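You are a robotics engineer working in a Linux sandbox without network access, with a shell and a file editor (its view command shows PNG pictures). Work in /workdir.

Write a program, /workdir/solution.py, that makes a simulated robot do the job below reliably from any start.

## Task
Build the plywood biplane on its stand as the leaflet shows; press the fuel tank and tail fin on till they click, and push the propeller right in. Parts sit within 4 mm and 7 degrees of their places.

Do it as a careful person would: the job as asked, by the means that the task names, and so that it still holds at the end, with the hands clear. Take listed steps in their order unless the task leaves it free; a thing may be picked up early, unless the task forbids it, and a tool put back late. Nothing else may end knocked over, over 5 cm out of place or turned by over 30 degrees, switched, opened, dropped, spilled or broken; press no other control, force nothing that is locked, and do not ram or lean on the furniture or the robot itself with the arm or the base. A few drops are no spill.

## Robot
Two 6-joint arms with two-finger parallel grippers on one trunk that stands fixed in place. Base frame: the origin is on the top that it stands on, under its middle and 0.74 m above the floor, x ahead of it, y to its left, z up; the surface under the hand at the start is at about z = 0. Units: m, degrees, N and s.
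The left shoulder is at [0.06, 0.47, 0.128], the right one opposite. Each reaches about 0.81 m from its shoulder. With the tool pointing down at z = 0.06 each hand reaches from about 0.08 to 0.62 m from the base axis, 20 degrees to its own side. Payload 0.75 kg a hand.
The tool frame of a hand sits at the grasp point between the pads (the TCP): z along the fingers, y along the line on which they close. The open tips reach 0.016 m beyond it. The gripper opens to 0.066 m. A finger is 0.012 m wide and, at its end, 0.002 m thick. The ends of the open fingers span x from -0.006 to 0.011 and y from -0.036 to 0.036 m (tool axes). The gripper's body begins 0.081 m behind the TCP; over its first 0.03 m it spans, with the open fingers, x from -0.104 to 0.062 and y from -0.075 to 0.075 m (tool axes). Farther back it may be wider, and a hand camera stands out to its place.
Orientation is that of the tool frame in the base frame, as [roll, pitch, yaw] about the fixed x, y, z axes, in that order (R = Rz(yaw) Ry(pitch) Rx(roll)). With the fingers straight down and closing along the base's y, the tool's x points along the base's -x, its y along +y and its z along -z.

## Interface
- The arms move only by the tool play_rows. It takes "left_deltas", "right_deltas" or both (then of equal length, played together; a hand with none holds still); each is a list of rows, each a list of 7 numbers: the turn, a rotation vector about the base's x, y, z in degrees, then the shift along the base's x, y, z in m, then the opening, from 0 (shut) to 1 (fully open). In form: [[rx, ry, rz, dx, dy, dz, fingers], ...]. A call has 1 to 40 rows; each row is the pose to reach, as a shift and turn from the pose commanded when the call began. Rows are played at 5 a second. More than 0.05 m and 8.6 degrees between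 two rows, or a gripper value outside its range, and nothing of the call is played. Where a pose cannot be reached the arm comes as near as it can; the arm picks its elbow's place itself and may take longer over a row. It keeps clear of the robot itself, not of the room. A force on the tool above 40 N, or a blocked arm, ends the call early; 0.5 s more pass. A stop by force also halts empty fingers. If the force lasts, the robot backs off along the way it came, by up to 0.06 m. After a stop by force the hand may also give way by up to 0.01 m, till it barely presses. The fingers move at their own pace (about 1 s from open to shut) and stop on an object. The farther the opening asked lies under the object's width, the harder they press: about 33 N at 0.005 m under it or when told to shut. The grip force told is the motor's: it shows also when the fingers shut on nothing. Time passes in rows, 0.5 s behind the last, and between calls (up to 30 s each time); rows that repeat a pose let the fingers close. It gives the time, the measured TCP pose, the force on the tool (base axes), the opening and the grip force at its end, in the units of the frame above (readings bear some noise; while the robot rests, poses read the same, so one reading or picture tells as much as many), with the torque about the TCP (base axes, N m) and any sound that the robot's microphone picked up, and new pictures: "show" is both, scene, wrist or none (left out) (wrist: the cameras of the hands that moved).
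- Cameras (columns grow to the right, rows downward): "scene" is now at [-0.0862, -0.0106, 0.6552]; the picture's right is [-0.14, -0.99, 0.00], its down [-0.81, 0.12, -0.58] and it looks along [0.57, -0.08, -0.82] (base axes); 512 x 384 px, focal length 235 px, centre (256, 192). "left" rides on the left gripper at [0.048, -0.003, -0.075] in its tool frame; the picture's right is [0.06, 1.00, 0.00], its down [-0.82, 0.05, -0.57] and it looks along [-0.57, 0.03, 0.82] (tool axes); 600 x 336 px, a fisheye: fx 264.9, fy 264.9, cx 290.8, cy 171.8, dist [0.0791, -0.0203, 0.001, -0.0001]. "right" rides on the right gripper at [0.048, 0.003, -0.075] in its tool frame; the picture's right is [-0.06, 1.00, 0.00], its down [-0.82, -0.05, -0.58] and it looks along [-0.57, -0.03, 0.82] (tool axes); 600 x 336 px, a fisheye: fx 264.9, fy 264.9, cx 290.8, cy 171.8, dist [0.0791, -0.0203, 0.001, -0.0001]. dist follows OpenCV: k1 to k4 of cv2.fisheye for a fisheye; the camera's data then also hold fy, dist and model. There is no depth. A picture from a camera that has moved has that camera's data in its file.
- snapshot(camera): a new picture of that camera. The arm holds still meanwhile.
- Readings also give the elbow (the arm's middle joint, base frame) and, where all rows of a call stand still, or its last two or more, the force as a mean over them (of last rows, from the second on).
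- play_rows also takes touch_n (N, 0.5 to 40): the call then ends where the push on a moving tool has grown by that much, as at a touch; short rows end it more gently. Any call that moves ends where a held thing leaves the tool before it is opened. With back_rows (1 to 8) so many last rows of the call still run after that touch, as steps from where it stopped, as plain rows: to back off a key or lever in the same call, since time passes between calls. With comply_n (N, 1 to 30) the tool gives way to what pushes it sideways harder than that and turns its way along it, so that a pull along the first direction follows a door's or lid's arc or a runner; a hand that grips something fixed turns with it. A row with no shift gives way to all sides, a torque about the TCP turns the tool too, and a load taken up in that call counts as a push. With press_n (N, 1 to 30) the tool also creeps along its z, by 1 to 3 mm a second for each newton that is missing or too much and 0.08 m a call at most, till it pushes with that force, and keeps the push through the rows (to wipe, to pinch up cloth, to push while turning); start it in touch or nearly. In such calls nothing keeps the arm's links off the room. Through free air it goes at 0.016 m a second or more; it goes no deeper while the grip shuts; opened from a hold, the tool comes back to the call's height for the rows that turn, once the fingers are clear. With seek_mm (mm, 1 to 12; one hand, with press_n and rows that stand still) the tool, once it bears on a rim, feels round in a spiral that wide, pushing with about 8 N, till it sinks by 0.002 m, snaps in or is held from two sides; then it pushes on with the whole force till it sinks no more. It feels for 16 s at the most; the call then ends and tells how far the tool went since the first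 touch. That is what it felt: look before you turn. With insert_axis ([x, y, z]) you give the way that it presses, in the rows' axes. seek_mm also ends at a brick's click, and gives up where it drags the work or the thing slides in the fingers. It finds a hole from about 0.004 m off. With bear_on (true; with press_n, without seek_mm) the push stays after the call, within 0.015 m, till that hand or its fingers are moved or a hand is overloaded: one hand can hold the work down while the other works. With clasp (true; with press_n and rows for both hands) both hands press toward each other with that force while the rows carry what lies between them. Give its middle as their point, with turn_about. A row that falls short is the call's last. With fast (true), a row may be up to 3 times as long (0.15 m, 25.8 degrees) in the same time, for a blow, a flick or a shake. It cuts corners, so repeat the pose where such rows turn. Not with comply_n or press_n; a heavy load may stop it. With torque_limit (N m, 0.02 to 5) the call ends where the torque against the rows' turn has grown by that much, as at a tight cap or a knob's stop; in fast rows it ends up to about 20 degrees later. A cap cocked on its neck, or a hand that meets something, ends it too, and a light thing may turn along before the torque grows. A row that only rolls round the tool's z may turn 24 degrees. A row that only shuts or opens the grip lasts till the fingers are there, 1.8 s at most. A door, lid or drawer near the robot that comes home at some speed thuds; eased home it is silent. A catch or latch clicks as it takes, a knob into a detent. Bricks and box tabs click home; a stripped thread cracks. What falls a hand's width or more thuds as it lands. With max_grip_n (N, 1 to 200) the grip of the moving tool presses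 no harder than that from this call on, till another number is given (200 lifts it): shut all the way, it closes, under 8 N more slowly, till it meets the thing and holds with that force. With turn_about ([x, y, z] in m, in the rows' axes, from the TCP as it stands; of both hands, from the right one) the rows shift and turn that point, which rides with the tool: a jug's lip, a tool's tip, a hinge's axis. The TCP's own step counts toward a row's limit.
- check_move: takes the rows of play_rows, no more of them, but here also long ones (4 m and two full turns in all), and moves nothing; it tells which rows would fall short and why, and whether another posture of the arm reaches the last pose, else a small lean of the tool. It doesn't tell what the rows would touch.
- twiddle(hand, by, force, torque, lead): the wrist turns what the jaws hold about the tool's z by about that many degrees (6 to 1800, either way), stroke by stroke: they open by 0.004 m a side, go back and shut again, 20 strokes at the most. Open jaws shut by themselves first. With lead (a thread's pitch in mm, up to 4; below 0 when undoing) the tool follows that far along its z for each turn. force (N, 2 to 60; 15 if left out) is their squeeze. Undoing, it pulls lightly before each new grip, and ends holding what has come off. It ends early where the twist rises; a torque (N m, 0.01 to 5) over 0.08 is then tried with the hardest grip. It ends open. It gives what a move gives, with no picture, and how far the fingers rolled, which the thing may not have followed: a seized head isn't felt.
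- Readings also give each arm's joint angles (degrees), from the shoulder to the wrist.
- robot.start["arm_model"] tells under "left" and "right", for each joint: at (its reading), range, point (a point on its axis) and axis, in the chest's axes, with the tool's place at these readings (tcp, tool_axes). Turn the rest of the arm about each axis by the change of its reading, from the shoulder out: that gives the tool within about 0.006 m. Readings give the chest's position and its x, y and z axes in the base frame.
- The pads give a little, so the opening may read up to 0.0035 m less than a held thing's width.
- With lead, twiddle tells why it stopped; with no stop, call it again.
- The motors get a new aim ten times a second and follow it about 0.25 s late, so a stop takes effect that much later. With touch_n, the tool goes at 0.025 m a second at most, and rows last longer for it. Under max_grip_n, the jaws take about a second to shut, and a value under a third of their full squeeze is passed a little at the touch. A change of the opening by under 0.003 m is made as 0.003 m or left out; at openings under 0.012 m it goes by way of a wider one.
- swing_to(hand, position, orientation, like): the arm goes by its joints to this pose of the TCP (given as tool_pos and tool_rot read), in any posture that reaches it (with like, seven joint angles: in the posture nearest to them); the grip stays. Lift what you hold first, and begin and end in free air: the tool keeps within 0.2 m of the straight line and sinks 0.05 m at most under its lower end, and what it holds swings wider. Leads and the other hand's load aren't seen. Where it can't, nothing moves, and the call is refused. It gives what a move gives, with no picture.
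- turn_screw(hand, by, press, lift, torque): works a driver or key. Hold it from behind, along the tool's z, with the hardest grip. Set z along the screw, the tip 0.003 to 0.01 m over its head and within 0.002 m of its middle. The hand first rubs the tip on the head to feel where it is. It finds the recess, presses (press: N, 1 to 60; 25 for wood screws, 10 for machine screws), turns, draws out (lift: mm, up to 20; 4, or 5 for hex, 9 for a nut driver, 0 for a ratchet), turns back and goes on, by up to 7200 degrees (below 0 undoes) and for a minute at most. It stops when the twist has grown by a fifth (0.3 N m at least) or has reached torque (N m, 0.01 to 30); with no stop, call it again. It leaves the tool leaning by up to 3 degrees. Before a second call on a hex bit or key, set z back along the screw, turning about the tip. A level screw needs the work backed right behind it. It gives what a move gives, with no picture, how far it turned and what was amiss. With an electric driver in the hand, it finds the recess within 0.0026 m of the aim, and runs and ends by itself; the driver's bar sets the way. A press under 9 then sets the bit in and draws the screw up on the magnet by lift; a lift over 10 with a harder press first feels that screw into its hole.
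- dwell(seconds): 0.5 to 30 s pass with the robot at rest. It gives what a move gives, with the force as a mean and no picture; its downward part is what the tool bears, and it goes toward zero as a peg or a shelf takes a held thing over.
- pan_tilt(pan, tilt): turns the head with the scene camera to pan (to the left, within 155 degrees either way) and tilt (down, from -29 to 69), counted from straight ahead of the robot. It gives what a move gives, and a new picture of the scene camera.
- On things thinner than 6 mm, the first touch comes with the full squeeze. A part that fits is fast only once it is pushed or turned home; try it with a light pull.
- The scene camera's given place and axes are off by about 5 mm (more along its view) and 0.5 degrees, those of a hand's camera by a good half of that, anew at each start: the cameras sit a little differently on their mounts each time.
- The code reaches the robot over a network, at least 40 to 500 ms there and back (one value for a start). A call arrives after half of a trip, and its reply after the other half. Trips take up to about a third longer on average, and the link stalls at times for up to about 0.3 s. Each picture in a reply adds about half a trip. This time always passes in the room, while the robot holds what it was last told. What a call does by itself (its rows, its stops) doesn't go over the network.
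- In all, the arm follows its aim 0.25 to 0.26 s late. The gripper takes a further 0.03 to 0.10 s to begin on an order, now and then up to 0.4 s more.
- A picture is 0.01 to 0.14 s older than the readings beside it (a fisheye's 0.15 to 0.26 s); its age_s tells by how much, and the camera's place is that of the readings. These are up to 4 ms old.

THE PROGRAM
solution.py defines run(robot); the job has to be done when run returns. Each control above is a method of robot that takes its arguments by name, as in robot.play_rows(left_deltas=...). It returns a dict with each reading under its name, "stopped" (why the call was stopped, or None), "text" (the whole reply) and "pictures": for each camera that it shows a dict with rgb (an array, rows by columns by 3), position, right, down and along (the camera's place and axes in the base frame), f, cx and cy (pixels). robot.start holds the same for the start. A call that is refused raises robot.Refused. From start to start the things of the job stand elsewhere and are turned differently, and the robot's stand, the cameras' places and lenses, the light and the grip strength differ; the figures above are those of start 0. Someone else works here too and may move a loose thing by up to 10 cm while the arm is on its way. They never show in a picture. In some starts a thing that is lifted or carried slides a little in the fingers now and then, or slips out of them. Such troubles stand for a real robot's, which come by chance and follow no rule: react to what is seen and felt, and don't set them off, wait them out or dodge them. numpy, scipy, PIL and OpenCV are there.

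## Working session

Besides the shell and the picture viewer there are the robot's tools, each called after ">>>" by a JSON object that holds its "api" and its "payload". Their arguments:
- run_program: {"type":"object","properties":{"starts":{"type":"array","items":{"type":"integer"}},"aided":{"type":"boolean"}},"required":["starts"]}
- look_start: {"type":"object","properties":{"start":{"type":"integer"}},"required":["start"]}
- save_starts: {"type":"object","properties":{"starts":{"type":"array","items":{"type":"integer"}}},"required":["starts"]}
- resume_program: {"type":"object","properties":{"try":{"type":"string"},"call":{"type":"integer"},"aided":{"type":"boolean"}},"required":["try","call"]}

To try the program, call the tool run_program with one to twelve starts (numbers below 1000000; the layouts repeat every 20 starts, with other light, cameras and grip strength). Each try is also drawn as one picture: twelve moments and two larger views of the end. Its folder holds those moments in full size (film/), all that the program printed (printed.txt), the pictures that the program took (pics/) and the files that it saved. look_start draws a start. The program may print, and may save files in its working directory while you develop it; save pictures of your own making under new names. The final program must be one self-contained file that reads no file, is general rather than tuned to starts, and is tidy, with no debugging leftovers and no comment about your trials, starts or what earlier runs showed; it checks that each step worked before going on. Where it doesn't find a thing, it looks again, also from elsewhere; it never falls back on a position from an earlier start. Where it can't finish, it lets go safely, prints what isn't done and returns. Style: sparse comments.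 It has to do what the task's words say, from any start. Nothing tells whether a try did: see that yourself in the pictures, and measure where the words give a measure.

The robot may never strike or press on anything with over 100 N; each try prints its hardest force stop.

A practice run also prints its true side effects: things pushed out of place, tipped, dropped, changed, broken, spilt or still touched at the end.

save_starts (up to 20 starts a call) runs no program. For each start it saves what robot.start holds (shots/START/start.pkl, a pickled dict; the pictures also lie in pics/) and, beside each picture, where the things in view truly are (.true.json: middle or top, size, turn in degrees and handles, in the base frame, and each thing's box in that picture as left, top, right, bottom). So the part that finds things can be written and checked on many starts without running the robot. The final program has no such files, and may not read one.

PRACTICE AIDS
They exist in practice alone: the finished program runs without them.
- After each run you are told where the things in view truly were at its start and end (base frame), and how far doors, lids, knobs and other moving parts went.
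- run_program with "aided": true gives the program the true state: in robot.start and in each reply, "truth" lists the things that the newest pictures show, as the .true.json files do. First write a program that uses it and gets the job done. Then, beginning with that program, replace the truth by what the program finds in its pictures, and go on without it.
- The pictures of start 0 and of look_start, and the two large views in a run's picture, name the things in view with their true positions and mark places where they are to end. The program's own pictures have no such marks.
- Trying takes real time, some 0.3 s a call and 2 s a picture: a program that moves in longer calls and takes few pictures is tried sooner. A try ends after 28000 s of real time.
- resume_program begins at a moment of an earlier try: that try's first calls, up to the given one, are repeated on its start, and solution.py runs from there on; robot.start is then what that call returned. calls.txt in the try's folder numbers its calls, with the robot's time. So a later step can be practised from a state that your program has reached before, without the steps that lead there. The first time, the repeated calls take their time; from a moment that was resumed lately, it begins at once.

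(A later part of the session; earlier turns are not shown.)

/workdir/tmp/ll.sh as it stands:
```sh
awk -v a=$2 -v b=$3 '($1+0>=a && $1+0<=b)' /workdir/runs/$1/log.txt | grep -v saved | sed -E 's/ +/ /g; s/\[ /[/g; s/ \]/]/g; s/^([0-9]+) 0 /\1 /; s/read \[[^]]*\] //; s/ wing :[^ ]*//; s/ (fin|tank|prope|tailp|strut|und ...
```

```bash
cd /workdir; cat src/i_job.py
```

```text
from h_find import *
# ---------------------------------------------------------------- the job

LOOSENESS = spread(np.array([.2, .2, .3]), np.array([.5, 1.1, .6]))


class Fitting:
    """Joins a held part to its bearer: one corner of the joint goes in first and feels for the walls.

    A stage is the corner's place (x, y and height in mm from the joint's entry), the tilt and the push (N).
    """

    def __init__(self, job, arm, thing, corner):
        self.job, self.rig, self.arm, self.thing, self.part, self.corner = job, job.rig, arm, thing, PARTS[thing.name], corner
        self.axes, self.tip = self.part.mouth[:3, :3], apply(self.part.mouth, np.r_[corner * self.part.size / 2, 0])
        self.inward, self.depth = corner * (1 if self.part.male else -1), self.part.depth / MM
        self.stage, self.entered, self.fixed, self.grasp = np.r_[self.place(), 0, 0, 0, 0], False, None, thing.T
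        # The stand slides under a firm push from the front, and the lower wing dips under a strut.
        self.firmness, self.give = (.35, 20 * DEG) if thing is job.propeller else (1, 10 * DEG)
        self.lean, self.dip = (1.25 if corner[0] * thing.place[0, 3] > 0 else .8, 1.5) if thing in job.struts else (1, 0)

    def tool(self, stage):
        goal = self.job.goal(self.thing, self.entered) if self.fixed is None else self.fixed
        shift = self.axes @ (stage[:3] * MM + self.part.depth * Z)
        return goal @ pose(p=shift) @ tilted(self.part, self.corner, stage[3] * self.lean) @ inv(self.thing.T)

    def place(self):
        return ((apply(inv(self.job.goal(self.thing)) @ self.thing.pose(), self.tip) - self.tip) @ self.axes - self.part.depth * Z) / MM

    def go(self, place, tilt, push=(0, 0, 0), rows=8, tail=4):
        stage = np.r_[place, tilt, push]
        stages = np.linspace(self.stage, stage, rows + 1)[1:]
        pushes = self.firmness * stages[:, 4:] @ (self.job.goal(self.thing)[:3, :3] @ self.axes).T
        self.rig.follow(self.arm, [self.tool(s) for s in stages], apply(self.thing.T, self.tip), pushes, tail)
        self.stage = stage

    def line(self):
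        """The x and y along which the part slides. Seen from above, the shaft may seem too high or low while it is in its hole."""
        return self.place()[:2] * (self.thing is self.job.propeller)

    def drift(self):
        """How far the bearer has already given way in the direction in which the corner feels."""
        nominal = inv(self.job.goal(self.thing)) @ self.job.stand.pose() @ self.thing.place
        return (self.tip - apply(nominal, self.tip)) @ self.axes[:, :2] @ self.inward / MM

    def push(self, force, rows=8, tail=4):
        self.go(np.r_[self.line(), -self.depth], 0, -force * Z, rows, tail)

    def look(self, touched=True):
        bearer = self.job.bearer(self.thing)
        self.job.watch(self.arm, self.thing, touched, bearer)
        if not bearer.seen and self.job.backing(self.job.stand) < .5:
            raise Trouble('the %s is not where it should be' % bearer.name)
        if norm(between(self.grasp, self.thing.T)[3:]) > self.give:
            raise Trouble('the %s has turned in the fingers' % self.thing.name)
        place = self.place()
        self.thing.sunk = -place[2] > .4 * self.depth and abs(place[:2]).max() < 4
        return place

    def astray(self):
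        """Whether the propeller's shaft is beside the hole, or is prising the nose up."""
        return self.thing is self.job.propeller and (abs(self.place()[:2]).max() > 5 or self.job.askew())

    def hover(self):
        rig, arm, aside = self.rig, self.arm, -2.6 * self.inward
        self.stage = np.r_[aside, 14, 1, 0, 0, 0]
        if norm(self.place()) > 40:
            rig.travel(arm, self.tool(self.stage + [0, 0, 20, 0, 0, 0, 0]))
            self.look(False)
        rig.glide(arm, self.tool(self.stage), tail=4)
        self.look(False)
        self.stage[2] = 4
        for _ in range(3):
            rig.settle(arm, self.tool(self.stage), MM, apply(self.thing.T, self.tip), 1)
            if abs(self.look(False)[:2] - aside).max() < 1.3:
                break

    def enter(self):
        self.hover()
        if self.dip:
            self.fixed = self.job.goal(self.thing)
        self.go(np.r_[self.stage[:2], -.5 - self.dip], 1, -2 * Z)
        beyond, (likely, sure) = np.full(2, .6), (2, 2) if self.thing is self.job.propeller else (2.3, 3.4)
        for rows in (12, 6, 6, 6):
            self.go(np.r_[beyond * self.inward, -1 - self.dip], 1, np.r_[.2 * self.inward, -2], rows)
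            place = self.look()
            short = -place[:2] * self.inward
            if -place[2] > (likely if short.max() < .7 else sure) or short.min() < -2 or self.job.askew():
                break
            beyond += np.clip(short + .8, 0, 2)
        self.stage[:3], self.fixed = place, None
        return -place[2] > (0 if abs(place[:2]).max() < 1.15 else likely - .1) and not self.astray()

    def slide(self):
        self.go(np.r_[(self.stage[:2] + self.line()) / 2, self.stage[2] - .5], 0, np.r_[.1 * self.inward, -2], rows=10)
        height = self.look()[2] + self.depth
        self.entered = True
        if self.thing is self.job.upper_wing and height < self.depth - 1:
            # Lifted clear, the struts stand upright again.
            self.go([0, 0, 10 - self.depth], 0, rows=5, tail=8)
            self.look()
            self.go([0, 0, 5 - self.depth], 0, -Z, rows=6, tail=6)
            return self.look()[2] + self.depth < 9
        for force in (2.5,) if self.dip else (2.5, 4, 6):
            if height < (3.3 if self.thing.name in SNAPPING else 1) or height > self.depth - 1 or self.astray():
                break
            self.stage[2] = height - self.depth
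            self.push(force, 6 + int(height), 6)
            height = self.look()[2] + self.depth
        return height < (10 if self.thing is self.job.propeller else min(4, self.depth / 2))

    def withdraw(self):
        """Draws the part out; if its bearer comes along, puts both back."""
        self.thing.sunk = False
        self.go(np.r_[self.line(), 10], 0, rows=10 - int(self.place()[2]) // 2)
        if self.look()[2] > .7:
            return True
        self.entered = True
        self.push(2.5, 20, 6)
        return False

    def finish(self):
        job, thing = self.job, self.thing
        if thing.name in SNAPPING and self.place()[2] + self.depth < 5 and not job.askew():
            for force in (11, 17):
                if not job.clicked(thing):
                    self.push(force)
            self.push(1)
        if thing is job.propeller:
            self.push(2.5)
        else:
            self.rig.glide(self.arm, self.arm.pose(), tail=6)
        job.leave(thing)
        job.release(self.arm)
        job.watch(self.arm, thing, True, job.bearer(thing))


class Job(Finder):
    def __init__(self, robot):
        super().__init__(Rig(robot))
        self.done, self.tried, self.attempt = [], [], 0
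        _, self.lower_wing, self.fuselage, *self.struts, self.upper_wing, self.tank, _, self.fin, self.propeller = self.parts
        self.stand.place = pose()
        for thing in self.parts:
            thing.place, thing.clicks, thing.misses = PARTS[thing.name].place.copy(), np.inf, 0
            thing.stuck = thing.sunk = False
        self.struts[1].place[0, 3] *= -1

    def bearer(self, thing):
        return next(t for t in [self.stand] + self.parts if t.name == PARTS[thing.name].on)

    def goal(self, thing, upright=False):
        """Where a part belongs: on its bearer as that stands, or as it would stand if nothing tilted it."""
        bearer = self.lower_wing if upright and thing is self.upper_wing else self.bearer(thing)
        T = bearer.pose()
        if upright and bearer is not self.stand:
            mouth = PARTS[bearer.name].mouth
            G = self.goal(bearer, True) @ mouth
            T = G @ pose(rz(rotvec((inv(G) @ T @ mouth)[:3, :3])[2])) @ inv(mouth)
        return T @ inv(bearer.place) @ thing.place

    def planner(self, thing):
        return Planner(self.rig, thing, self.goal(thing))

    def foresee(self, thing, shift=0 * Z):
        """A planner for the time when the parts before this one are in their places."""
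        k, S = self.parts.index(thing), shifted(self.stand.pose(), shift)
        obstacles = self.world.bodies(*self.parts[:k + 1], *self.rig.arms) + [(p.shape, S @ p.place) for p in self.parts[:k]]
        return Planner(self.rig, thing, S @ thing.place, obstacles)

    def misfit(self, thing):
        """How far a part's joint is aside, short of home and turned; the propeller's spin is told apart."""
        mouth = PARTS[thing.name].mouth
        d = between(pose(), inv(self.goal(thing) @ mouth) @ thing.pose() @ mouth)
        return norm(d[:2]), d[2], norm(d[3:5] if thing is self.propeller else d[3:]), abs(d[5])

    def offset(self, thing, point=None):
        """How far a point of a part, its middle if none is given, is from its place, in the stand's axes."""
        point = thing.shape.mid if point is None else point
        return apply(inv(self.stand.pose()) @ thing.pose(), point) - apply(thing.place, point)

    def askew(self):
        """Whether the fuselage is lifted in its joint, or its tail swung to the edge of the post."""
        tail, joint = self.offset(self.fuselage, np.array([(0, 68, 20), (0, -29, 0)]) * MM)
        return self.tank in self.done and (abs(tail[0]) > 7.5 * MM or joint[2] > 3.3 * MM)

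    def joined(self, thing):
        aside, short, turned, _ = self.misfit(thing)
        return aside < 4 * MM and -4 * MM < short < PARTS[thing.name].depth - MM and turned < 12 * DEG

    def home(self, thing, tolerance, angle=5 * DEG):
        return thing.seen and self.joined(thing) and self.misfit(thing)[1] < tolerance and self.misfit(thing)[2] < angle

    @staticmethod
    def leans(thing, angle):
        return thing.pose()[2, 2] < np.cos(angle)

    def clicked(self, thing):
        return thing.name in SNAPPING and self.rig.clicks > thing.clicks

    def shaken(self):
        self.stand.loosen(spread(np.array([1, 1, .01]), np.array([.02, .02, .5])))
        for thing in self.done:
            thing.relax(inv(thing.parent.place) @ thing.place, LOOSENESS, .7)

    def watch(self, arm, thing, touched=False, *others):
        """Looks at a part in the hand, or about to be, and at the model."""
        if touched:
            self.shaken()
        if thing is arm.held:
            if arm.empty():
                raise Trouble('the %s has slipped out' % thing.name)
            thing.loosen(spread(.3, .6) if touched else spread(.1, .2), arm.pose() @ pose(p=PAD))
        self.rig.look(arm, thing, self.stand, *others)
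        if not thing.seen:
            raise Trouble('the %s is not where it should be' % thing.name)

    # ------------------------------------------------------------ handling

    @staticmethod
    def hold(arm):
        """The grip that a hand truly has."""
        return Grip(inv(arm.held.T), arm.grip.width, arm.grip.cost)

    def reach(self, arm, thing, grip, where):
        """Puts the open fingers round a part; where() gives its pose as each look corrects it."""
        rig = self.rig
        self.tried.append((arm, grip))
        if thing.parent not in rig.arms:
            rig.park(rig.other(arm))
        rig.fingers(arm, grip.opening)
        rig.travel(arm, backed(where() @ grip.T, .05))
        self.watch(arm, thing)
        rig.glide(arm, backed(where() @ grip.T, .024), tail=4)
        self.watch(arm, thing)
        rig.settle(arm, where() @ grip.T if thing.parent else grounded(thing.name, where(), grip, 0), 1.2 * MM, tries=2)

    def take(self, arm, thing, grip):
        self.reach(arm, thing, grip, thing.pose)
        self.rig.fingers(arm, 0)
        if abs(arm.width + 1.5 * MM - grip.width) > (3.5 + grip.askew / 4) * MM:
            thing.found = thing.parent is not None or self.attempt % 2 == 0
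            raise Trouble('the fingers did not close on the %s' % thing.name)
        thing.attach(arm)
        thing.loosen(*thing.doubt())
        thing.loosen(spread(1.5, 2 + X * grip.askew * .6), arm.pose() @ pose(p=PAD))
        arm.held, arm.grip, thing.stuck, thing.sunk = thing, grip, False, False
        self.world.constrain(about(-apply(thing.pose() @ grip.T, PAD))[:3].T.dot(arm.pose()[:3, 1])[None] @ (thing.jacobian() - arm.jacobian()),
                             -apply(thing.T @ grip.T, PAD)[1:2], np.eye(1) * (.4 * MM) ** 2)

    def choose(self, thing, to_fit=True):
        """The arm and grip to pick a part up with. One that lies in a corner, or is missed again and again, is dragged out first."""
        loose = thing.parent is None and apply(thing.pose(), thing.shape.corners)[:, 2].min() < .035
        thing.misses += 1
        if loose and thing.misses % 4 == 0:
            self.drag(thing)
        for tight in (False, False, True):
            planner = self.planner(thing)
            picks = planner.picks(tight, self.tried)
            if picks:
                plan = to_fit and planner.plan(picks)[1]
                return plan[0][:2] if plan else picks[0][1:]
            if loose and not tight:
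                self.drag(thing)
        pinches = planner.pinches()
        if not pinches:
            raise Trouble('no way to pick the %s up' % thing.name)
        return pinches[self.attempt % len(pinches)]

    def drag(self, thing):
        """Slides and turns a loose part to where there is more room round it, if there is such a place."""
        T, planner, skin = thing.pose(), self.planner(thing), thing.shape.skin
        others, length = planner.obstacles + FIXTURES, np.ptp(skin, axis=0).argmax()
        thirds = np.array_split(skin[skin[:, length].argsort()], 3)

        def room(way, limit, up=0., bodies=others + GUARDS):
            return gap([(thing.shape, shifted(nudged(T, way), up * Z))], bodies, limit)

        def cramp(way):
            beside = sum(min(shape.nearest(apply(inv(B) @ nudged(T, way), third), .04) for shape, B in others + GUARDS) for third in thirds)
            return .15 * norm(way * [1, 1, 1, .1, .1, .1]) - min(beside, room(way, .1, .06), room(way, .1, .12))

        ways = [np.zeros(6)] + [np.r_[rz(heading * DEG) @ X * distance, spin * DEG * Z]
                                for heading in range(0, 360, 20) for distance in (.02, .05, .08) for spin in (0, -7, 7)]
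        pinches, least = planner.pinches(), room(ways[0], .004, 0, others) - 3.5 * MM
        for way in itertools.takewhile(np.any, sorted(ways, key=cramp)):
            if all(room(share * way, .004, 0, others) >= least for share in np.linspace(0, 1, 10)):
                if self.tow(planner, pinches, way) if pinches else self.rake(thing, unit(T[:3, length] * [1, 1, 0]), way):
                    thing.found = False
                    return self.search_at(thing, apply(nudged(T, way), thing.shape.mid), []) or self.search(thing)

    def tow(self, planner, pinches, way):
        """Slides a part along in one of these rough grips, if a hand can go that way."""
< truncated lines 294-453 >
...s, sign, lean in itertools.product(self.rig.arms, axes, (1, -1), range(-45, 46, 15)):
            approach = turn(axis * lean * DEG) @ -Z
            R = np.c_[np.cross(axis * sign, approach), axis * sign, approach]
            tip = np.array([4 - 4.9 * np.sign(round(R[2, 0], 2)), 0, 16]) * MM
            T = pose(R, point - R @ tip)
            options.append((strain(arm, [step @ T for step in steps]) + abs(lean) / 15, arm, T, tip))
        for cost, arm, T, tip in sorted(options, key=lambda o: o[0]):
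            if cost < np.inf and all(self.rig.room(arm, ik(arm.side, step @ T), obstacles, .004, width) > .002 for step in steps):
                return arm, T, tip
        return None, None, None

    def approach(self, arm, thing, target, tip, width):
        """Brings the fingertips to rest just above their target on a part."""
        rig = self.rig
        rig.park(rig.other(arm))
        rig.travel(arm, target(.03))
        self.watch(arm, thing, True)
        rig.fingers(arm, width)
        rig.glide(arm, target(.008), tail=4)
        rig.look(arm, thing)
        rig.settle(arm, target(.003), MM, tip, 2)

    def press(self, thing, forces):
        """Presses a part down with the fingertips, harder each time, till it clicks."""
        rig, (point, axes, width) = self.rig, PARTS[thing.name].spot
        point, wide = np.array(point) * MM, width and max(width, 16) * MM
        arm, T, tip = self.poking(apply(thing.pose(), point), [self.stand.pose()[:3, :3] @ axis for axis in axes], wide)

        def target(height=0.):
            return shifted(T, apply(thing.pose(), point) - apply(T, tip) + height * Z)

        if not arm:
            raise Trouble('no way to press on the %s' % thing.name)
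        self.approach(arm, thing, target, tip, wide)
        rig.fingers(arm, width * MM)
        for before, force in zip([0, *forces], forces):
            rig.follow(arm, [target()] * 8, tip, np.outer(np.linspace(before, force, 8), -Z), 4)
            if self.clicked(thing):
                break
        rig.follow(arm, [target()] * 8, tip, np.outer(np.linspace(force, 0, 8), -Z), 0)
        rig.fingers(arm, wide)
        rig.glide(arm, target(.03))
        self.shaken()
        self.leave(thing)
        self.inspect(thing, self.bearer(thing))

    def bed_down(self, thing):
        if not self.home(thing, 1.5 * MM) or self.leans(thing, 5 * DEG):
            self.inspect(thing, self.bearer(thing))
        if thing.seen and self.joined(thing) and not self.home(thing, 1.5 * MM):
            self.press(thing, (6,))
        return self.home(thing, 2.3 * MM)

    def snap_on(self, thing):
        for forces in ((12, 19, 26), (22, 27)):
            if not self.clicked(thing) and thing.seen and self.joined(thing):
                if self.askew():
                    raise Trouble('the model is askew')
                self.press(thing, forces)
        if thing is self.tank and not self.clicked(thing) and self.home(thing, 2 * MM):
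            # Right down without a click, it is upside down.
            thing.attach(thing.parent, PARTS['tank'].alike[1])
        return self.clicked(thing)

    def secure(self, thing):
        """Presses a part on again if one has been heard to come undone."""
        if self.rig.clicks < len(SNAPPING):
            thing.clicks = self.rig.clicks
            self.inspect(thing, self.fuselage)
            self.press(thing, (12, 19, 26))

    def face(self, propeller):
        """Looks at the nose from the front; any touch may have spun the blades."""
        visited = []
        propeller.loosen(spread(0, 8 * Z), propeller.pose() @ PARTS['propeller'].mouth)
        while not visited or len(visited) < 3 and not propeller.seen:
            self.inspect(propeller, self.fuselage, visited=visited, side=-self.stand.pose()[:3, 1])

    def level_blades(self, propeller):
        """Lowers a fingertip on each blade till they stay level."""
        for _ in range(4):
            self.face(propeller)
            if not propeller.seen or self.misfit(propeller)[3] < 4 * DEG:
                break
            self.press(propeller, (.3,))

    def trim(self, propeller):
        """Levels the blades, and pushes the propeller in again if that has drawn it out."""
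        for _ in range(3):
            self.venture(self.level_blades, propeller)
            if self.home(propeller, 1.6 * MM, 7 * DEG):
                break
            self.done.remove(propeller)
            self.persist(self.fit, propeller)

    def push_in(self, thing):
        """Grips the propeller again where it sits till it is right in."""
        for tries_left in (2, 1, 0):
            self.face(thing)
            if not (tries_left and thing.seen and self.joined(thing)) or self.home(thing, 1.2 * MM):
                return self.home(thing, 2.3 * MM, 7 * DEG)
            arm, grip = self.choose(thing)
            self.take(arm, thing, grip)
            self.watch(arm, thing, True, self.fuselage)
            fitting = Fitting(self, arm, thing, CORNERS[0])
            self.rig.glide(arm, fitting.tool(fitting.stage), speed=.008)
            fitting.push(2.5)
            fitting.look()
            fitting.finish()

    def fit(self, thing):
        if thing.parent in self.rig.arms:
            self.regain(thing)
        if self.askew():
            self.true_up(self.fuselage)
        if not self.clicked(thing):
            if thing.parent not in self.rig.arms:
                self.locate(thing)
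            if thing.parent is not self.bearer(thing) or thing.stuck or not self.joined(thing):
                self.seat(self.fetch(thing), thing)
        if not (self.snap_on if thing.name in SNAPPING else self.push_in if thing is self.propeller else self.bed_down)(thing):
            thing.stuck = True
            raise Trouble('the %s is not home' % thing.name)
        thing.relax(inv(thing.parent.place) @ thing.place, LOOSENESS, .5)
        self.done.append(thing)

    def level(self, fuselage):
        """Presses the fuselage down if a strut has tipped the wing under it."""
        if abs((inv(self.stand.pose()) @ self.lower_wing.pose())[2, 0]) > np.sin(2.5 * DEG):
            self.press(fuselage, (6,))

    def centre(self, thing, among):
        """Nearly shuts the fingers, in one of these grips, round the place where a part belongs."""
        for _, arm, grip in self.planner(thing).picks(False, self.tried, among)[:1]:
            self.reach(arm, thing, grip, lambda: self.stand.pose() @ thing.place)
            self.rig.fingers(arm, grip.width + 1.2 * MM)
            self.release(arm)

    def reseat(self):
        """Lifts the model by its tank till the struts stand free, and lowers it squarely."""
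        rig, tank = self.rig, self.tank
        arm, grip = self.choose(tank, False)
        self.reach(arm, tank, grip, tank.pose)
        rig.fingers(arm, 0)
        T = self.stand.pose() @ tank.place @ inv(tank.pose()) @ arm.pose()
        rig.glide(arm, shifted(T, 8.5 * MM * Z), speed=.005, tail=10)
        rig.follow(arm, [shifted(T, h * MM * Z) for h in np.linspace(8, 0, 20)], pushes=np.outer(np.geomspace(.3, 3, 20), -Z))
        rig.glide(arm, arm.pose(), tail=6)
        self.release(arm)
        for thing in self.done:
            thing.relax(inv(thing.parent.place) @ thing.place, 2 * LOOSENESS, .3)

    def true_up(self, fuselage):
        """Sets the model square on its stand where the play of the joints has added up."""
        for tries_left in (5, 4, 3, 2, 1, 0):
            self.shaken()
            fuselage.loosen(spread(.5, 1))
            visited = []
            for _ in range(2):
                self.inspect(self.stand, fuselage, self.upper_wing, distance=.26, visited=visited)
            if tries_left and (self.askew() or max(norm(self.offset(self.tank)), *(abs(self.offset(t)[2]) for t in self.done)) > 2 * MM):
                self.reseat()
            elif not tries_left or self.fin not in self.done:
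                break
            elif abs(self.offset(self.fin)[0]) > 2.2 * MM:
                self.centre(self.fin, [grip for grip in grips('fin') if grip.width < 7 * MM])
            elif max(abs(self.offset(strut)[1]) for strut in self.struts) > 2.2 * MM:
                middle = [grip for grip in grips('upper wing') if norm(apply(grip.T, PAD)) < 2.5 * MM]
                self.centre(self.upper_wing, [Grip(shifted(grip.T, x * X), grip.width, 0) for grip in middle for x in (-.092, .092)])
            else:
                break

    def audit(self, thing):
        """Strikes a fitted part off the list if no look finds it in its place."""
        visited = []
        while not (self.home(thing, 3 * MM, 7 * DEG) and thing.fit.support > .6):
            if len(visited) == 3:
                return self.done.remove(thing)
            self.inspect(thing, self.bearer(thing), visited=visited)

    def take_stock(self):
        """Audits all fitted parts, and returns those that are gone from the model."""
        gone = []
        for thing in self.done[::-1]:
            self.persist(self.audit, thing)
            gone += [thing] * (thing not in self.done and not thing.seen)
        for thing in gone:
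            thing.found = False
        return gone

    def add(self, thing):
        """Fits the next part, with what has to be done before and after it."""
        if thing in self.struts and self.upper_wing in self.done:
            self.done.remove(self.upper_wing)
            self.persist(self.move_aside, self.upper_wing)
        if thing in (self.lower_wing, self.upper_wing):
            self.make_room(.015 * (thing is self.lower_wing))
        thing.clicks = self.rig.clicks
        self.persist(self.fit, thing)
        if thing in self.struts:
            self.venture(self.level, self.fuselage)
        if thing is self.fin and self.leans(thing, 2.5 * DEG):
            self.venture(self.true_up, self.fuselage)
        if thing in (*self.struts, self.upper_wing):
            for strut in [t for t in self.struts if t in self.done]:
                self.persist(self.audit, strut)

    def build(self):
        for _ in range(2 * len(self.parts)):
            thing = next((t for t in self.parts if t not in self.done), None)
            if thing is None:
                break
            try:
                self.add(thing)
            except Trouble:
                # A model that has fallen apart is built anew, unless parts of it have clicked together.
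                self.persist(self.let_go, thing)
                gone = self.take_stock()
                if not gone or self.rig.clicks:
                    raise
                for part in gone[::-1]:
                    self.persist(self.search, part, 3)
        if len(self.done) == len(self.parts):
            self.venture(self.true_up, self.fuselage)
            for thing in self.fin, self.tank:
                self.venture(self.secure, thing)
            self.trim(self.propeller)
        self.take_stock()

    # ------------------------------------------------------------ mishaps

    def persist(self, action, thing, attempts=10):
        self.tried = []
        for self.attempt in range(attempts):
            try:
                if self.attempt:
                    self.recover(thing)
                return action(thing)
            except (Trouble, self.rig.robot.Refused, ValueError, cv2.error) as trouble:
                print(trouble)
        raise Trouble('giving up on the %s' % thing.name)

    def venture(self, action, thing):
        """Tries a step that the job may do without."""
        try:
            self.persist(action, thing, 4)
        except Trouble:
            self.persist(self.let_go, thing)

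    def recover(self, thing):
        """Finds out what the hands still hold, and gets them clear."""
        rig = self.rig
        rig.call('dwell', seconds=1)
        for name in HOLDERS:
            self.furniture[name].loosen(*self.furniture[name].doubt())
        # A part that sits in its joint is let go of: pulling on it might lift the model.
        seated = self.clicked(thing) or thing.sunk and thing.parent in rig.arms
        holders = [arm for arm in rig.arms if arm.held and not arm.empty() and not seated]
        for arm in rig.arms:
            arm.held = thing if arm in holders and (arm is thing.parent or thing.parent not in holders) else None
            if arm.held and arm is not thing.parent:
                thing.attach(arm)
        freed = thing.parent in rig.arms and not holders
        if freed and (seated or self.joined(thing)):
            rig.glide(thing.parent, thing.parent.pose(), tail=6)
            self.leave(thing)
            if not self.joined(thing):
                thing.relax(inv(thing.parent.place) @ thing.place, 9 * LOOSENESS, 0)
        elif freed:
            self.lose(thing)
        for arm in sorted(rig.arms, key=lambda arm: arm.held is not None):
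            if arm.held is None or rig.room(arm, arm.q + arm.bias, self.world.bodies(arm, thing), .03, load=(thing.shape, thing.T)) < .03:
                self.retreat(arm)
        if holders or freed and thing.found:
            self.look_over()

    def lose(self, thing):
        """Notes that a part has dropped. Over its place, the upper wing may have come to lie on the struts."""
        aside, short, *_ = self.misfit(thing)
        thing.attach(None)
        thing.found = thing is self.upper_wing and aside < .05
        if thing.found:
            thing.T = shifted(thing.T, (PARTS[thing.name].depth - short) * Z)
            thing.loosen(spread(np.array([15, 15, 4]), 8))

    def regain(self, thing):
        """Sees how a part lies in the hand; if that isn't plain, or after several mishaps, lays it down."""
        arm = thing.parent
        thing.loosen(*thing.doubt())
        self.rig.look(arm, thing)
        if self.attempt % 3 == 0 or not thing.seen or thing.fit.support < .75:
            self.put_down(arm)

    def let_go(self, thing):
        if not self.attempt:
            self.recover(thing)
        if thing.parent in self.rig.arms:
            self.put_down(thing.parent)

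    def wind_up(self):
        """Lays down what is still held and takes the hands away."""
        for thing in self.parts:
            if thing.parent in self.rig.arms:
                with contextlib.suppress(Trouble):
                    self.persist(self.let_go, thing, 3)
        with contextlib.suppress(Trouble):
            self.persist(lambda _: self.clear_view(), self.propeller, 3)


def run(robot):
    job = Job(robot)
    try:
        job.persist(lambda _: job.survey(), job.parts[0], 3)
        job.build()
    except Trouble as trouble:
        print(trouble)
    job.wind_up()
    missing = [thing.name for thing in job.parts if thing not in job.done or norm(job.offset(thing)) > 4 * MM]
    missing += ['a click'] * (job.rig.clicks < len(SNAPPING))
    print('Not done: ' + ', '.join(missing) if missing else 'The biplane is built.')
```

```bash
cd /workdir; W=200 bash tmp/ll.sh runs/064_start414 300 470 | head -230
```

```text
awk: fatal: cannot open file `/workdir/runs/runs/064_start414/log.txt' for reading: No such file or directory
```

```bash
cd /workdir; sed -n 290,456p src/i_job.py
```

```text
                    return self.search_at(thing, apply(nudged(T, way), thing.shape.mid), []) or self.search(thing)

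    def tow(self, planner, pinches, way):
        """Slides a part along in one of these rough grips, if a hand can go that way."""
        rig, thing, T = self.rig, planner.thing, planner.thing.pose()
        for arm, grip in pinches:
            path = [shifted(nudged(T, share * way) @ grip.T, 2 * MM * Z) for share in np.linspace(0, 1, 6)]
            if strain(arm, path) < np.inf and planner.cramp(arm, path, grip.opening, MM) < np.inf:
                self.reach(arm, thing, grip, thing.pose)
                rig.fingers(arm, 0)
                rig.glide(arm, shifted(nudged(T, way) @ inv(T) @ arm.pose(), 2 * MM * Z))
                self.release(arm)
                return True
        return False

    def rake(self, thing, axis, way):
        """Slides a part along under the fingertips, open along the axis, if a hand can go that way."""
        T, width = thing.pose(), 24 * MM
        top = np.r_[thing.centre()[:2], apply(T, thing.shape.corners)[:, 2].max()]
        arm, tool, tip = self.poking(top, [axis], width, nudged(T, way) @ inv(T))

        def target(height=0., share=0.):
            return shifted(nudged(thing.pose(), share * way) @ inv(T) @ tool, height * Z)

        if arm:
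            self.approach(arm, thing, target, tip, width)
            rows = range(40)
            path = [target(0, share) for share in np.interp(rows, (7, 32), (0, 1))]
            self.rig.follow(arm, path, tip, np.outer(np.interp(rows, (0, 7, 35, 39), (0, 4, 4, 0)), -Z), 0)
            self.rig.glide(arm, target(.03, 1))
        return bool(arm)

    def pick(self, thing, to_fit=True):
        arm, grip = self.choose(thing, to_fit)
        self.take(arm, thing, grip)
        self.retreat(arm)
        self.watch(arm, thing)
        thing.misses = 0

    def release(self, arm):
        arm.held = None
        self.rig.fingers(arm, arm.width + 13 * MM)
        self.rig.glide(arm, backed(arm.pose(), .04))

    def way_up(self, arm):
        """Straight up, unless something overhangs what the hand holds."""
        others, load = self.world.bodies(arm, arm.held), (arm.held.shape, arm.held.T)

        def room(way, distances=(.005, .01, .02, .03, .04)):
            return min(self.rig.room(arm, ik(arm.side, shifted(arm.pose(), d * way)), others, .002, load=load) for d in distances)

        slanted = [unit(rz(angle * DEG) @ X + rise * Z) for rise in (1, .3) for angle in range(0, 360, 45)]
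        return Z if room(Z, (.018, .03, .04)) > -MM else max([Z] + slanted, key=room)

    def retreat(self, arm):
        """Draws a hand, with what it holds, back from what is near."""
        rig, thing = self.rig, arm.held
        if thing:
            aside, short, *_ = self.misfit(thing)
            way = self.goal(thing)[:3, :3] @ PARTS[thing.name].out if aside < .015 and abs(short) < .03 else self.way_up(arm)
            return rig.glide(arm, shifted(arm.pose(), .04 * way))
        if arm.opening == 0 and arm.width > 2 * MM:
            rig.fingers(arm, arm.width + 13 * MM)
        if rig.room(arm, arm.q + arm.bias, self.world.bodies(arm), .02) < .015:
            rig.glide(arm, backed(arm.pose(), .04))

    def leave(self, thing):
        """Notes that a part is left on its joint, down which it may slide."""
        short, part = self.misfit(thing)[1], PARTS[thing.name]
        thing.attach(self.bearer(thing))
        thing.T = shifted(thing.T, -max(short, 0) / 2 * part.out * part.out[2] - min(short, 0) * part.out)
        thing.loosen(spread(.4 + Z * (1 + abs(short) / MM / 2), 1.5 + Z * 5 * (thing is self.propeller)), thing.pose() @ part.mouth)

    def put_down(self, arm):
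        """Lays a held part on a free spot of the table, turned so that it can be fitted from there."""
        rig, thing, options = self.rig, arm.held, []
        others, R, planner = self.world.bodies(arm, thing), thing.pose()[:3, :3], self.foresee(thing)
        shunned = np.array([apply(self.stand.pose(), self.upper_wing.place[:3, 3]), *SHOULDER.values()])[:, :2]

        def effort(T):
            crowding = 40 * np.maximum([.18, .24, .24] - norm(shunned - apply(T, thing.shape.mid)[:2], axis=1), 0).sum()
            return strain(arm, [T @ inv(thing.T)]) + 2 * (T @ inv(thing.T))[2, 2] + crowding + 2 * norm(between(thing.pose(), T)[:3])

        def free(T, margin):
            return (effort(T) < np.inf and gap([(thing.shape, T)], others + FIXTURES, margin) >= margin
                    and rig.room(arm, ik(arm.side, T @ inv(thing.T)), others, .002, arm.width + .013) > 0)

        def prospect(T):
            planner.start = T
            return min(planner.plan(planner.picks(False))[0], 20)

        for margin in (.04, .015):
            for up, yaw in itertools.product([*rests(thing.name), R[2]], range(0, 360, 30)) if not options else ():
                level = rz(yaw * DEG) @ upright(R @ up) @ R
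                heights = thing.shape.corners @ level[2]
                risk = 100 * np.ptp(heights) + 20 * (np.ptp(heights) > .04 or all(up @ rest < .99 for rest in rests(thing.name)))
                spots = [pose(level, (x, y, 2 * MM - heights.min())) for x in np.arange(.12, .46, .055) for y in np.arange(-.33, .34, .055)]
                options += [(effort(T) + risk, T) for T in itertools.islice((T for T in sorted(spots, key=effort) if free(T, margin)), 1)]
        if not options:
            raise Trouble('no place to lay the %s down' % thing.name)
        T = min(sorted(options, key=lambda o: o[0])[:10], key=lambda o: o[0] + prospect(o[1]))[1] @ inv(thing.T)
        rig.travel(arm, shifted(T, .03 * Z))
        rig.glide(arm, T, tail=6)
        thing.attach(None)
        thing.loosen(spread(3, 5))
        self.release(arm)

    def move_aside(self, thing):
        if thing.parent not in self.rig.arms:
            self.locate(thing)
            self.pick(thing, False)
        self.put_down(thing.parent)
        self.locate(thing)

    def make_room(self, margin):
        """Moves loose parts aside that the growing model would put out of reach if it came nearer by the margin."""
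        for thing in self.parts[len(self.done) + 1:]:
            way = (thing.centre() - self.stand.centre()) * [1, 1, 0]
            if thing.found and thing.parent is None and norm(way) < .25 and not self.foresee(thing, margin * unit(way)).picks(False):
                self.venture(self.move_aside, thing)

    def fetch(self, thing):
        """Gets a part into the hand that can fit it."""
        rig = self.rig
        for _ in range(5):
            if thing.parent not in rig.arms:
                self.pick(thing)
            giver = thing.parent
            plan = self.planner(thing).plan([(0, giver, self.hold(giver))])[1]
            if not plan:
                self.move_aside(thing)
            elif len(plan) == 1:
                return giver
            else:
                arm, grip, meeting = plan[1]
                rig.travel(giver, meeting @ inv(thing.T))
                self.watch(giver, thing)
                self.take(arm, thing, grip)
                rig.glide(giver, giver.pose(), tail=6)
                self.release(giver)
                rig.park(giver)
                self.watch(arm, thing)
        raise Trouble('no grip to fit the %s with' % thing.name)

    # ------------------------------------------------------------ building

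    def seat(self, arm, thing):
        thing.attach(arm, inv(self.planner(thing).best_seating(arm, self.hold(arm))[1]))
        used = []
        for _ in range(5):
            corners = self.planner(thing).corners(arm, self.hold(arm), self.goal(thing))
            if not corners or self.askew():
                break
            fittings = [(cost + 20 * used.count(tuple(corner)), Fitting(self, arm, thing, corner)) for cost, corner in corners]
            fitting = min(fittings, key=lambda f: f[0] + max(f[1].drift() - 2.5, 0))[1]
            used.append(tuple(fitting.corner))
            if fitting.enter() and fitting.slide() or not fitting.withdraw():
                return fitting.finish()
        raise Trouble('the %s does not go on' % thing.name)

    def poking(self, point, axes, width, move=pose()):
        """An arm, and a pose in which its fingertips, open along one of the axes, can press down on a point and move on from there."""
        options, obstacles, steps = [], self.world.bodies(self.propeller, *self.rig.arms), (pose(p=.004 * Z), pose(p=.03 * Z), shifted(move, .004 * Z))
        for arm, axis, sign, lean in itertools.product(self.rig.arms, axes, (1, -1), range(-45, 46, 15)):
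            approach = turn(axis * lean * DEG) @ -Z
            R = np.c_[np.cross(axis * sign, approach), axis * sign, approach]
            tip = np.array([4 - 4.9 * np.sign(round(R[2, 0], 2)), 0, 16]) * MM
```

```bash
cd /workdir; W=200 bash tmp/ll.sh 064_start414 397 470 | head -230
```

```text
397 look *stand:0.97/78 lower:0.93/22 *fusel:0.90/74 upper:0.91/45 *fin:0.97/60
397 DONE fin [1.2 -0.5 1.7 0.2 0.2 -0.4] clicks 2
401 look stand:0.94/70 fusel:0.99/259 lower:0.80/37 fusel:0.79/49 upper:0.54/54 *prope:0.98/117
401 plan propeller 1.8 [('right', 6, [32.0, -8.0, 10.0], [0.3, 0.0, -1.0])]
404 look fusel:0.89/108 *prope:0.90/81
406 look fusel:0.91/102 *prope:0.90/98
410 866 took propeller w 4.9 [-0.2 0. 1.1 -0. -0. -0.]
412 look fusel:1.00/74 *prope:0.94/116
412 plan propeller 1.5 [('right', 6, [32.0, -9.0, 12.0], [0.3, -0.0, -1.0])]
414 look *stand:0.82/47 fusel:1.00/13 lower:0.83/73 *fusel:0.96/54 upper:0.88/109 *prope:0.86/118
414 stage [2.6 2.6 14. 1. 0. 0. 0.] seen [3.2 7.2 35.9] rot [-0.2 -0.1 -0.9] S [340. 56.3]
414 sway tail 1.1 lift -0.0
416 look *stand:0.73/45 fusel:1.00/32 lower:0.85/66 *fusel:0.91/127 upper:0.90/117 *prope:0.87/119
416 stage [2.6 2.6 14. 1. 0. 0. 0.] seen [2.1 3.2 14.1] rot [-0.7 0.4 -0.2] S [340. 56.3]
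416 sway tail 1.1 lift -0.0
418 look *stand:0.69/49 fusel:0.97/38 lower:0.84/56 *fusel:0.90/143 upper:0.92/118 *prope:0.85/117
418 stage [2.6 2.6 4. 1. 0. 0. 0.] seen [1.2 -0.6 4.4] rot [-0.4 0.2 -0.] S [339.9 56.3]
418 sway tail 1.0 lift 0.0
420 look *stand:0.72/48 fusel:0.95/35 lower:0.85/62 *fusel:0.91/140 upper:0.92/118 *prope:0.89/117
420 stage [2.6 2.6 4. 1. 0. 0. 0.] seen [2.7 0.8 5.] rot [-0.6 -0.2 -0.] S [339.9 56.3]
420 sway tail 1.0 lift 0.0
422 look *stand:0.71/46 fusel:0.97/35 lower:0.89/61 *fusel:0.91/140 upper:0.93/119 *prope:0.89/119
422 stage [2.6 2.6 4. 1. 0. 0. 0.] seen [3.1 0.5 3.7] rot [0.1 -0.1 0.2] S [339.9 56.3]
422 sway tail 1.0 lift 0.0
425 look *stand:0.98/22 fusel:0.97/41 lower:0.86/52 *fusel:0.88/152 upper:0.91/105 *prope:0.84/109
425 stage [-0.6 -0.6 -1. 1. -0.2 -0.2 -2.] seen [0.6 -0.3 -3.] rot [-0. 0.4 1.] S [339.8 56.7]
425 sway tail 1.2 lift 0.1
427 look *stand:0.95/34 lower:0.86/46 *fusel:0.87/201 upper:0.94/64 *prope:0.89/102
427 stage [0.6 -0.3 -3.5 0. -0.1 -0.1 -2.] seen [0.2 -0.4 -6.6] rot [0.4 0.5 0.8] S [339.7 56.5]
427 sway tail 2.1 lift 0.4
429 look *stand:0.00/0 fusel:0.98/14 lower:0.72/28 *fusel:0.84/185 upper:0.84/66 *prope:0.97/83
429 stage [0.2 -0.4 -22. 0. -0. -0. -2.5] seen [0.1 0. -18.1] rot [-0. 0.5 -1.4] S [338.3 58.3]
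429 sway tail 0.4 lift 0.4
431 look *stand:0.00/0 lower:0.67/22 *fusel:0.84/165 upper:0.90/62 *prope:0.86/79
431 stage [0.1 0. -22. 0. -0. -0. -4.] seen [0.5 0. -21.2] rot [0.4 -0.9 -1.4] S [336.9 58.7]
431 sway tail -0.3 lift 0.4
435 look *stand:0.79/19 lower:0.63/27 *fusel:0.85/136 upper:0.85/86 *prope:0.92/72
438 look stand:0.81/137 fusel:1.00/23 lower:0.94/108 *fusel:0.81/55 upper:0.94/137 *prope:0.54/112
438 misfit propeller [0.1 1.1 1.5 3.1]
438 DONE propeller [1.2 -0.4 -0.3 0.8 1.3 1.9] clicks 2
442 look *stand:0.95/169 lower:0.94/77 *fusel:0.86/55 *upper:0.76/142
442 offsets st[-0.1 -0.5 -0.1] up[-0.3 -0.1 -0.2] ta[-0.1 -0.4 0.1] ta[-2. -0.4 0.1] fi[-2.1 -0.4 0.3] pr[1.4 -0.6 -0.4]
445 look *stand:0.94/109 fusel:1.00/34 *fusel:0.87/80 *upper:0.74/221
445 offsets st[-0.1 -0.5 0.1] up[-0.2 0.5 0.] ta[-0.1 0.1 0.3] ta[-1.9 -0.1 0.2] fi[-2.1 -0. 0.5] pr[1.4 -0.6 -0.2]
447 look stand:0.79/118 fusel:1.00/20 lower:0.87/122 *fusel:0.81/52 upper:0.93/132 *prope:0.69/97
447 misfit propeller [15.1 3.9 32.7 1.8]
449 look stand:0.78/115 lower:0.89/146 fusel:0.85/77 upper:0.86/174 *prope:0.76/100
449 misfit propeller [16.9 3.5 35.8 0.1]
449 plan propeller inf []
452 look *stand:0.82/125 fusel:1.00/57 lower:0.93/51 fusel:0.82/98 upper:0.78/81 *prope:0.75/69
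454 look *stand:0.85/143 fusel:1.00/52 lower:0.88/59 fusel:0.82/101 upper:0.73/72 *prope:0.78/91
458 971 took propeller w 13.9 [0.8 1.6 0. 0.1 0. 0.1]
460 look *stand:0.77/133 fusel:1.00/64 lower:0.29/61 fusel:0.18/104 upper:0.51/76 *prope:0.62/69
460 plan propeller inf []
460 > move_aside propeller
460 > put_down right
460 plan propeller 5.7 [('left', 16, [-22.0, -9.0, 10.0], [-0.3, 1.0, 0.0]), ('right', 6, [32.0, -8.0, 10.0], [0.3, 0.0, -1.0])]
460 plan propeller 5.7 [('left', 16, [-22.0, -8.0, 10.0], [0.0, 1.0, 0.0]), ('right', 6, [32.0, -8.0, 10.0], [0.3, 0.0, -1.0])]
460 plan propeller 5.8 [('left', 16, [-22.0, -8.0, 10.0], [0.0, 1.0, 0.0]), ('right', 6, [32.0, -8.0, 10.0], [0.3, 0.0, -1.0])]
460 plan propeller 5.6 [('left', 16, [-22.0, -8.0, 10.0], [0.0, 1.0, 0.0]), ('right', 6, [32.0, -8.0, 10.0], [0.3, 0.0, -1.0])]
460 plan propeller 6.0 [('left', 16, [-22.0, -9.0, 10.0], [0.0, 1.0, 0.0]), ('right', 6, [32.0, -8.0, 10.0], [0.3, 0.0, -1.0])]
460 plan propeller 5.7 [('left', 16, [-22.0, -9.0, 10.0], [-0.3, 1.0, 0.0]), ('right', 6, [32.0, -8.0, 10.0], [0.3, 0.0, -1.0])]
460 plan propeller 6.1 [('left', 16, [-22.0, -9.0, 10.0], [0.0, 1.0, 0.0]), ('right', 6, [32.0, -8.0, 10.0], [0.3, 0.0, -1.0])]
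460 plan propeller 6.3 [('left', 16, [-22.0, -9.0, 10.0], [0.0, 1.0, 0.0]), ('right', 6, [32.0, -8.0, 10.0], [0.3, 0.0, -1.0])]
460 plan propeller 6.0 [('left', 16, [-22.0, -9.0, 10.0], [0.0, 1.0, 0.0]), ('right', 6, [32.0, -8.0, 10.0], [0.3, 0.0, -1.0])]
460 plan propeller 6.4 [('left', 16, [-22.0, -8.0, 10.0], [-0.3, 1.0, 0.0]), ('right', 6, [32.0, -8.0, 10.0], [0.3, 0.0, -1.0])]
467 look stand:0.99/106 lower:1.00/55 fusel:0.03/15 *prope:0.23/88
467 > search propeller
469 1007 look stand:0.91/30 fusel:0.96/74 lower:0.90/21 fusel:0.04/27 upper:0.07/46
469 1007 leaflet True [593. 95.]
469 1007 identify stand False [353. 37. 42.] [0. 0. 1.] z [-0. -0. 1.]
```

```bash
cd /workdir; cat tmp/v.py | head -40; python3 tmp/v.py 064_start414 435 438 447 449 452 460 c2 s1
```

```text
# tile overlays: v.py RUN n n n ... [cCOLS] [sSCALE]
import os,sys,cv2,numpy as np,glob; sys.path.insert(0,'/workdir/tmp')
from dev import tile
run=sorted(glob.glob('/workdir/runs/'+sys.argv[1]+'*'))[0] if not sys.argv[1].startswith('/') else sys.argv[1]; A=sys.argv[2:]
A=[a if not a.isdigit() else str(min((int(f[:-4]) for f in os.listdir(run+'/ov')),key=lambda n:abs(n-int(a)+.1))) for a in A]
o={a[0]:a[1:] for a in A if not a[0].isdigit()}; sc=float(o.get('s',.7)); ims=[cv2.imread(f'{run}/ov/{a}.jpg') for a in A if a[0].isdigit()]
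if 'z' in o: x,y,w,h=map(int,o['z'].split(',')); ims=[i[y:y+h,x:x+w] for i in ims]
tile([cv2.resize(i,None,fx=sc,fy=sc,interpolation=cv2.INTER_AREA if sc<1 else cv2.INTER_CUBIC) for i in ims],int(o.get('c',2)),'/workdir/tmp/o.png')
```

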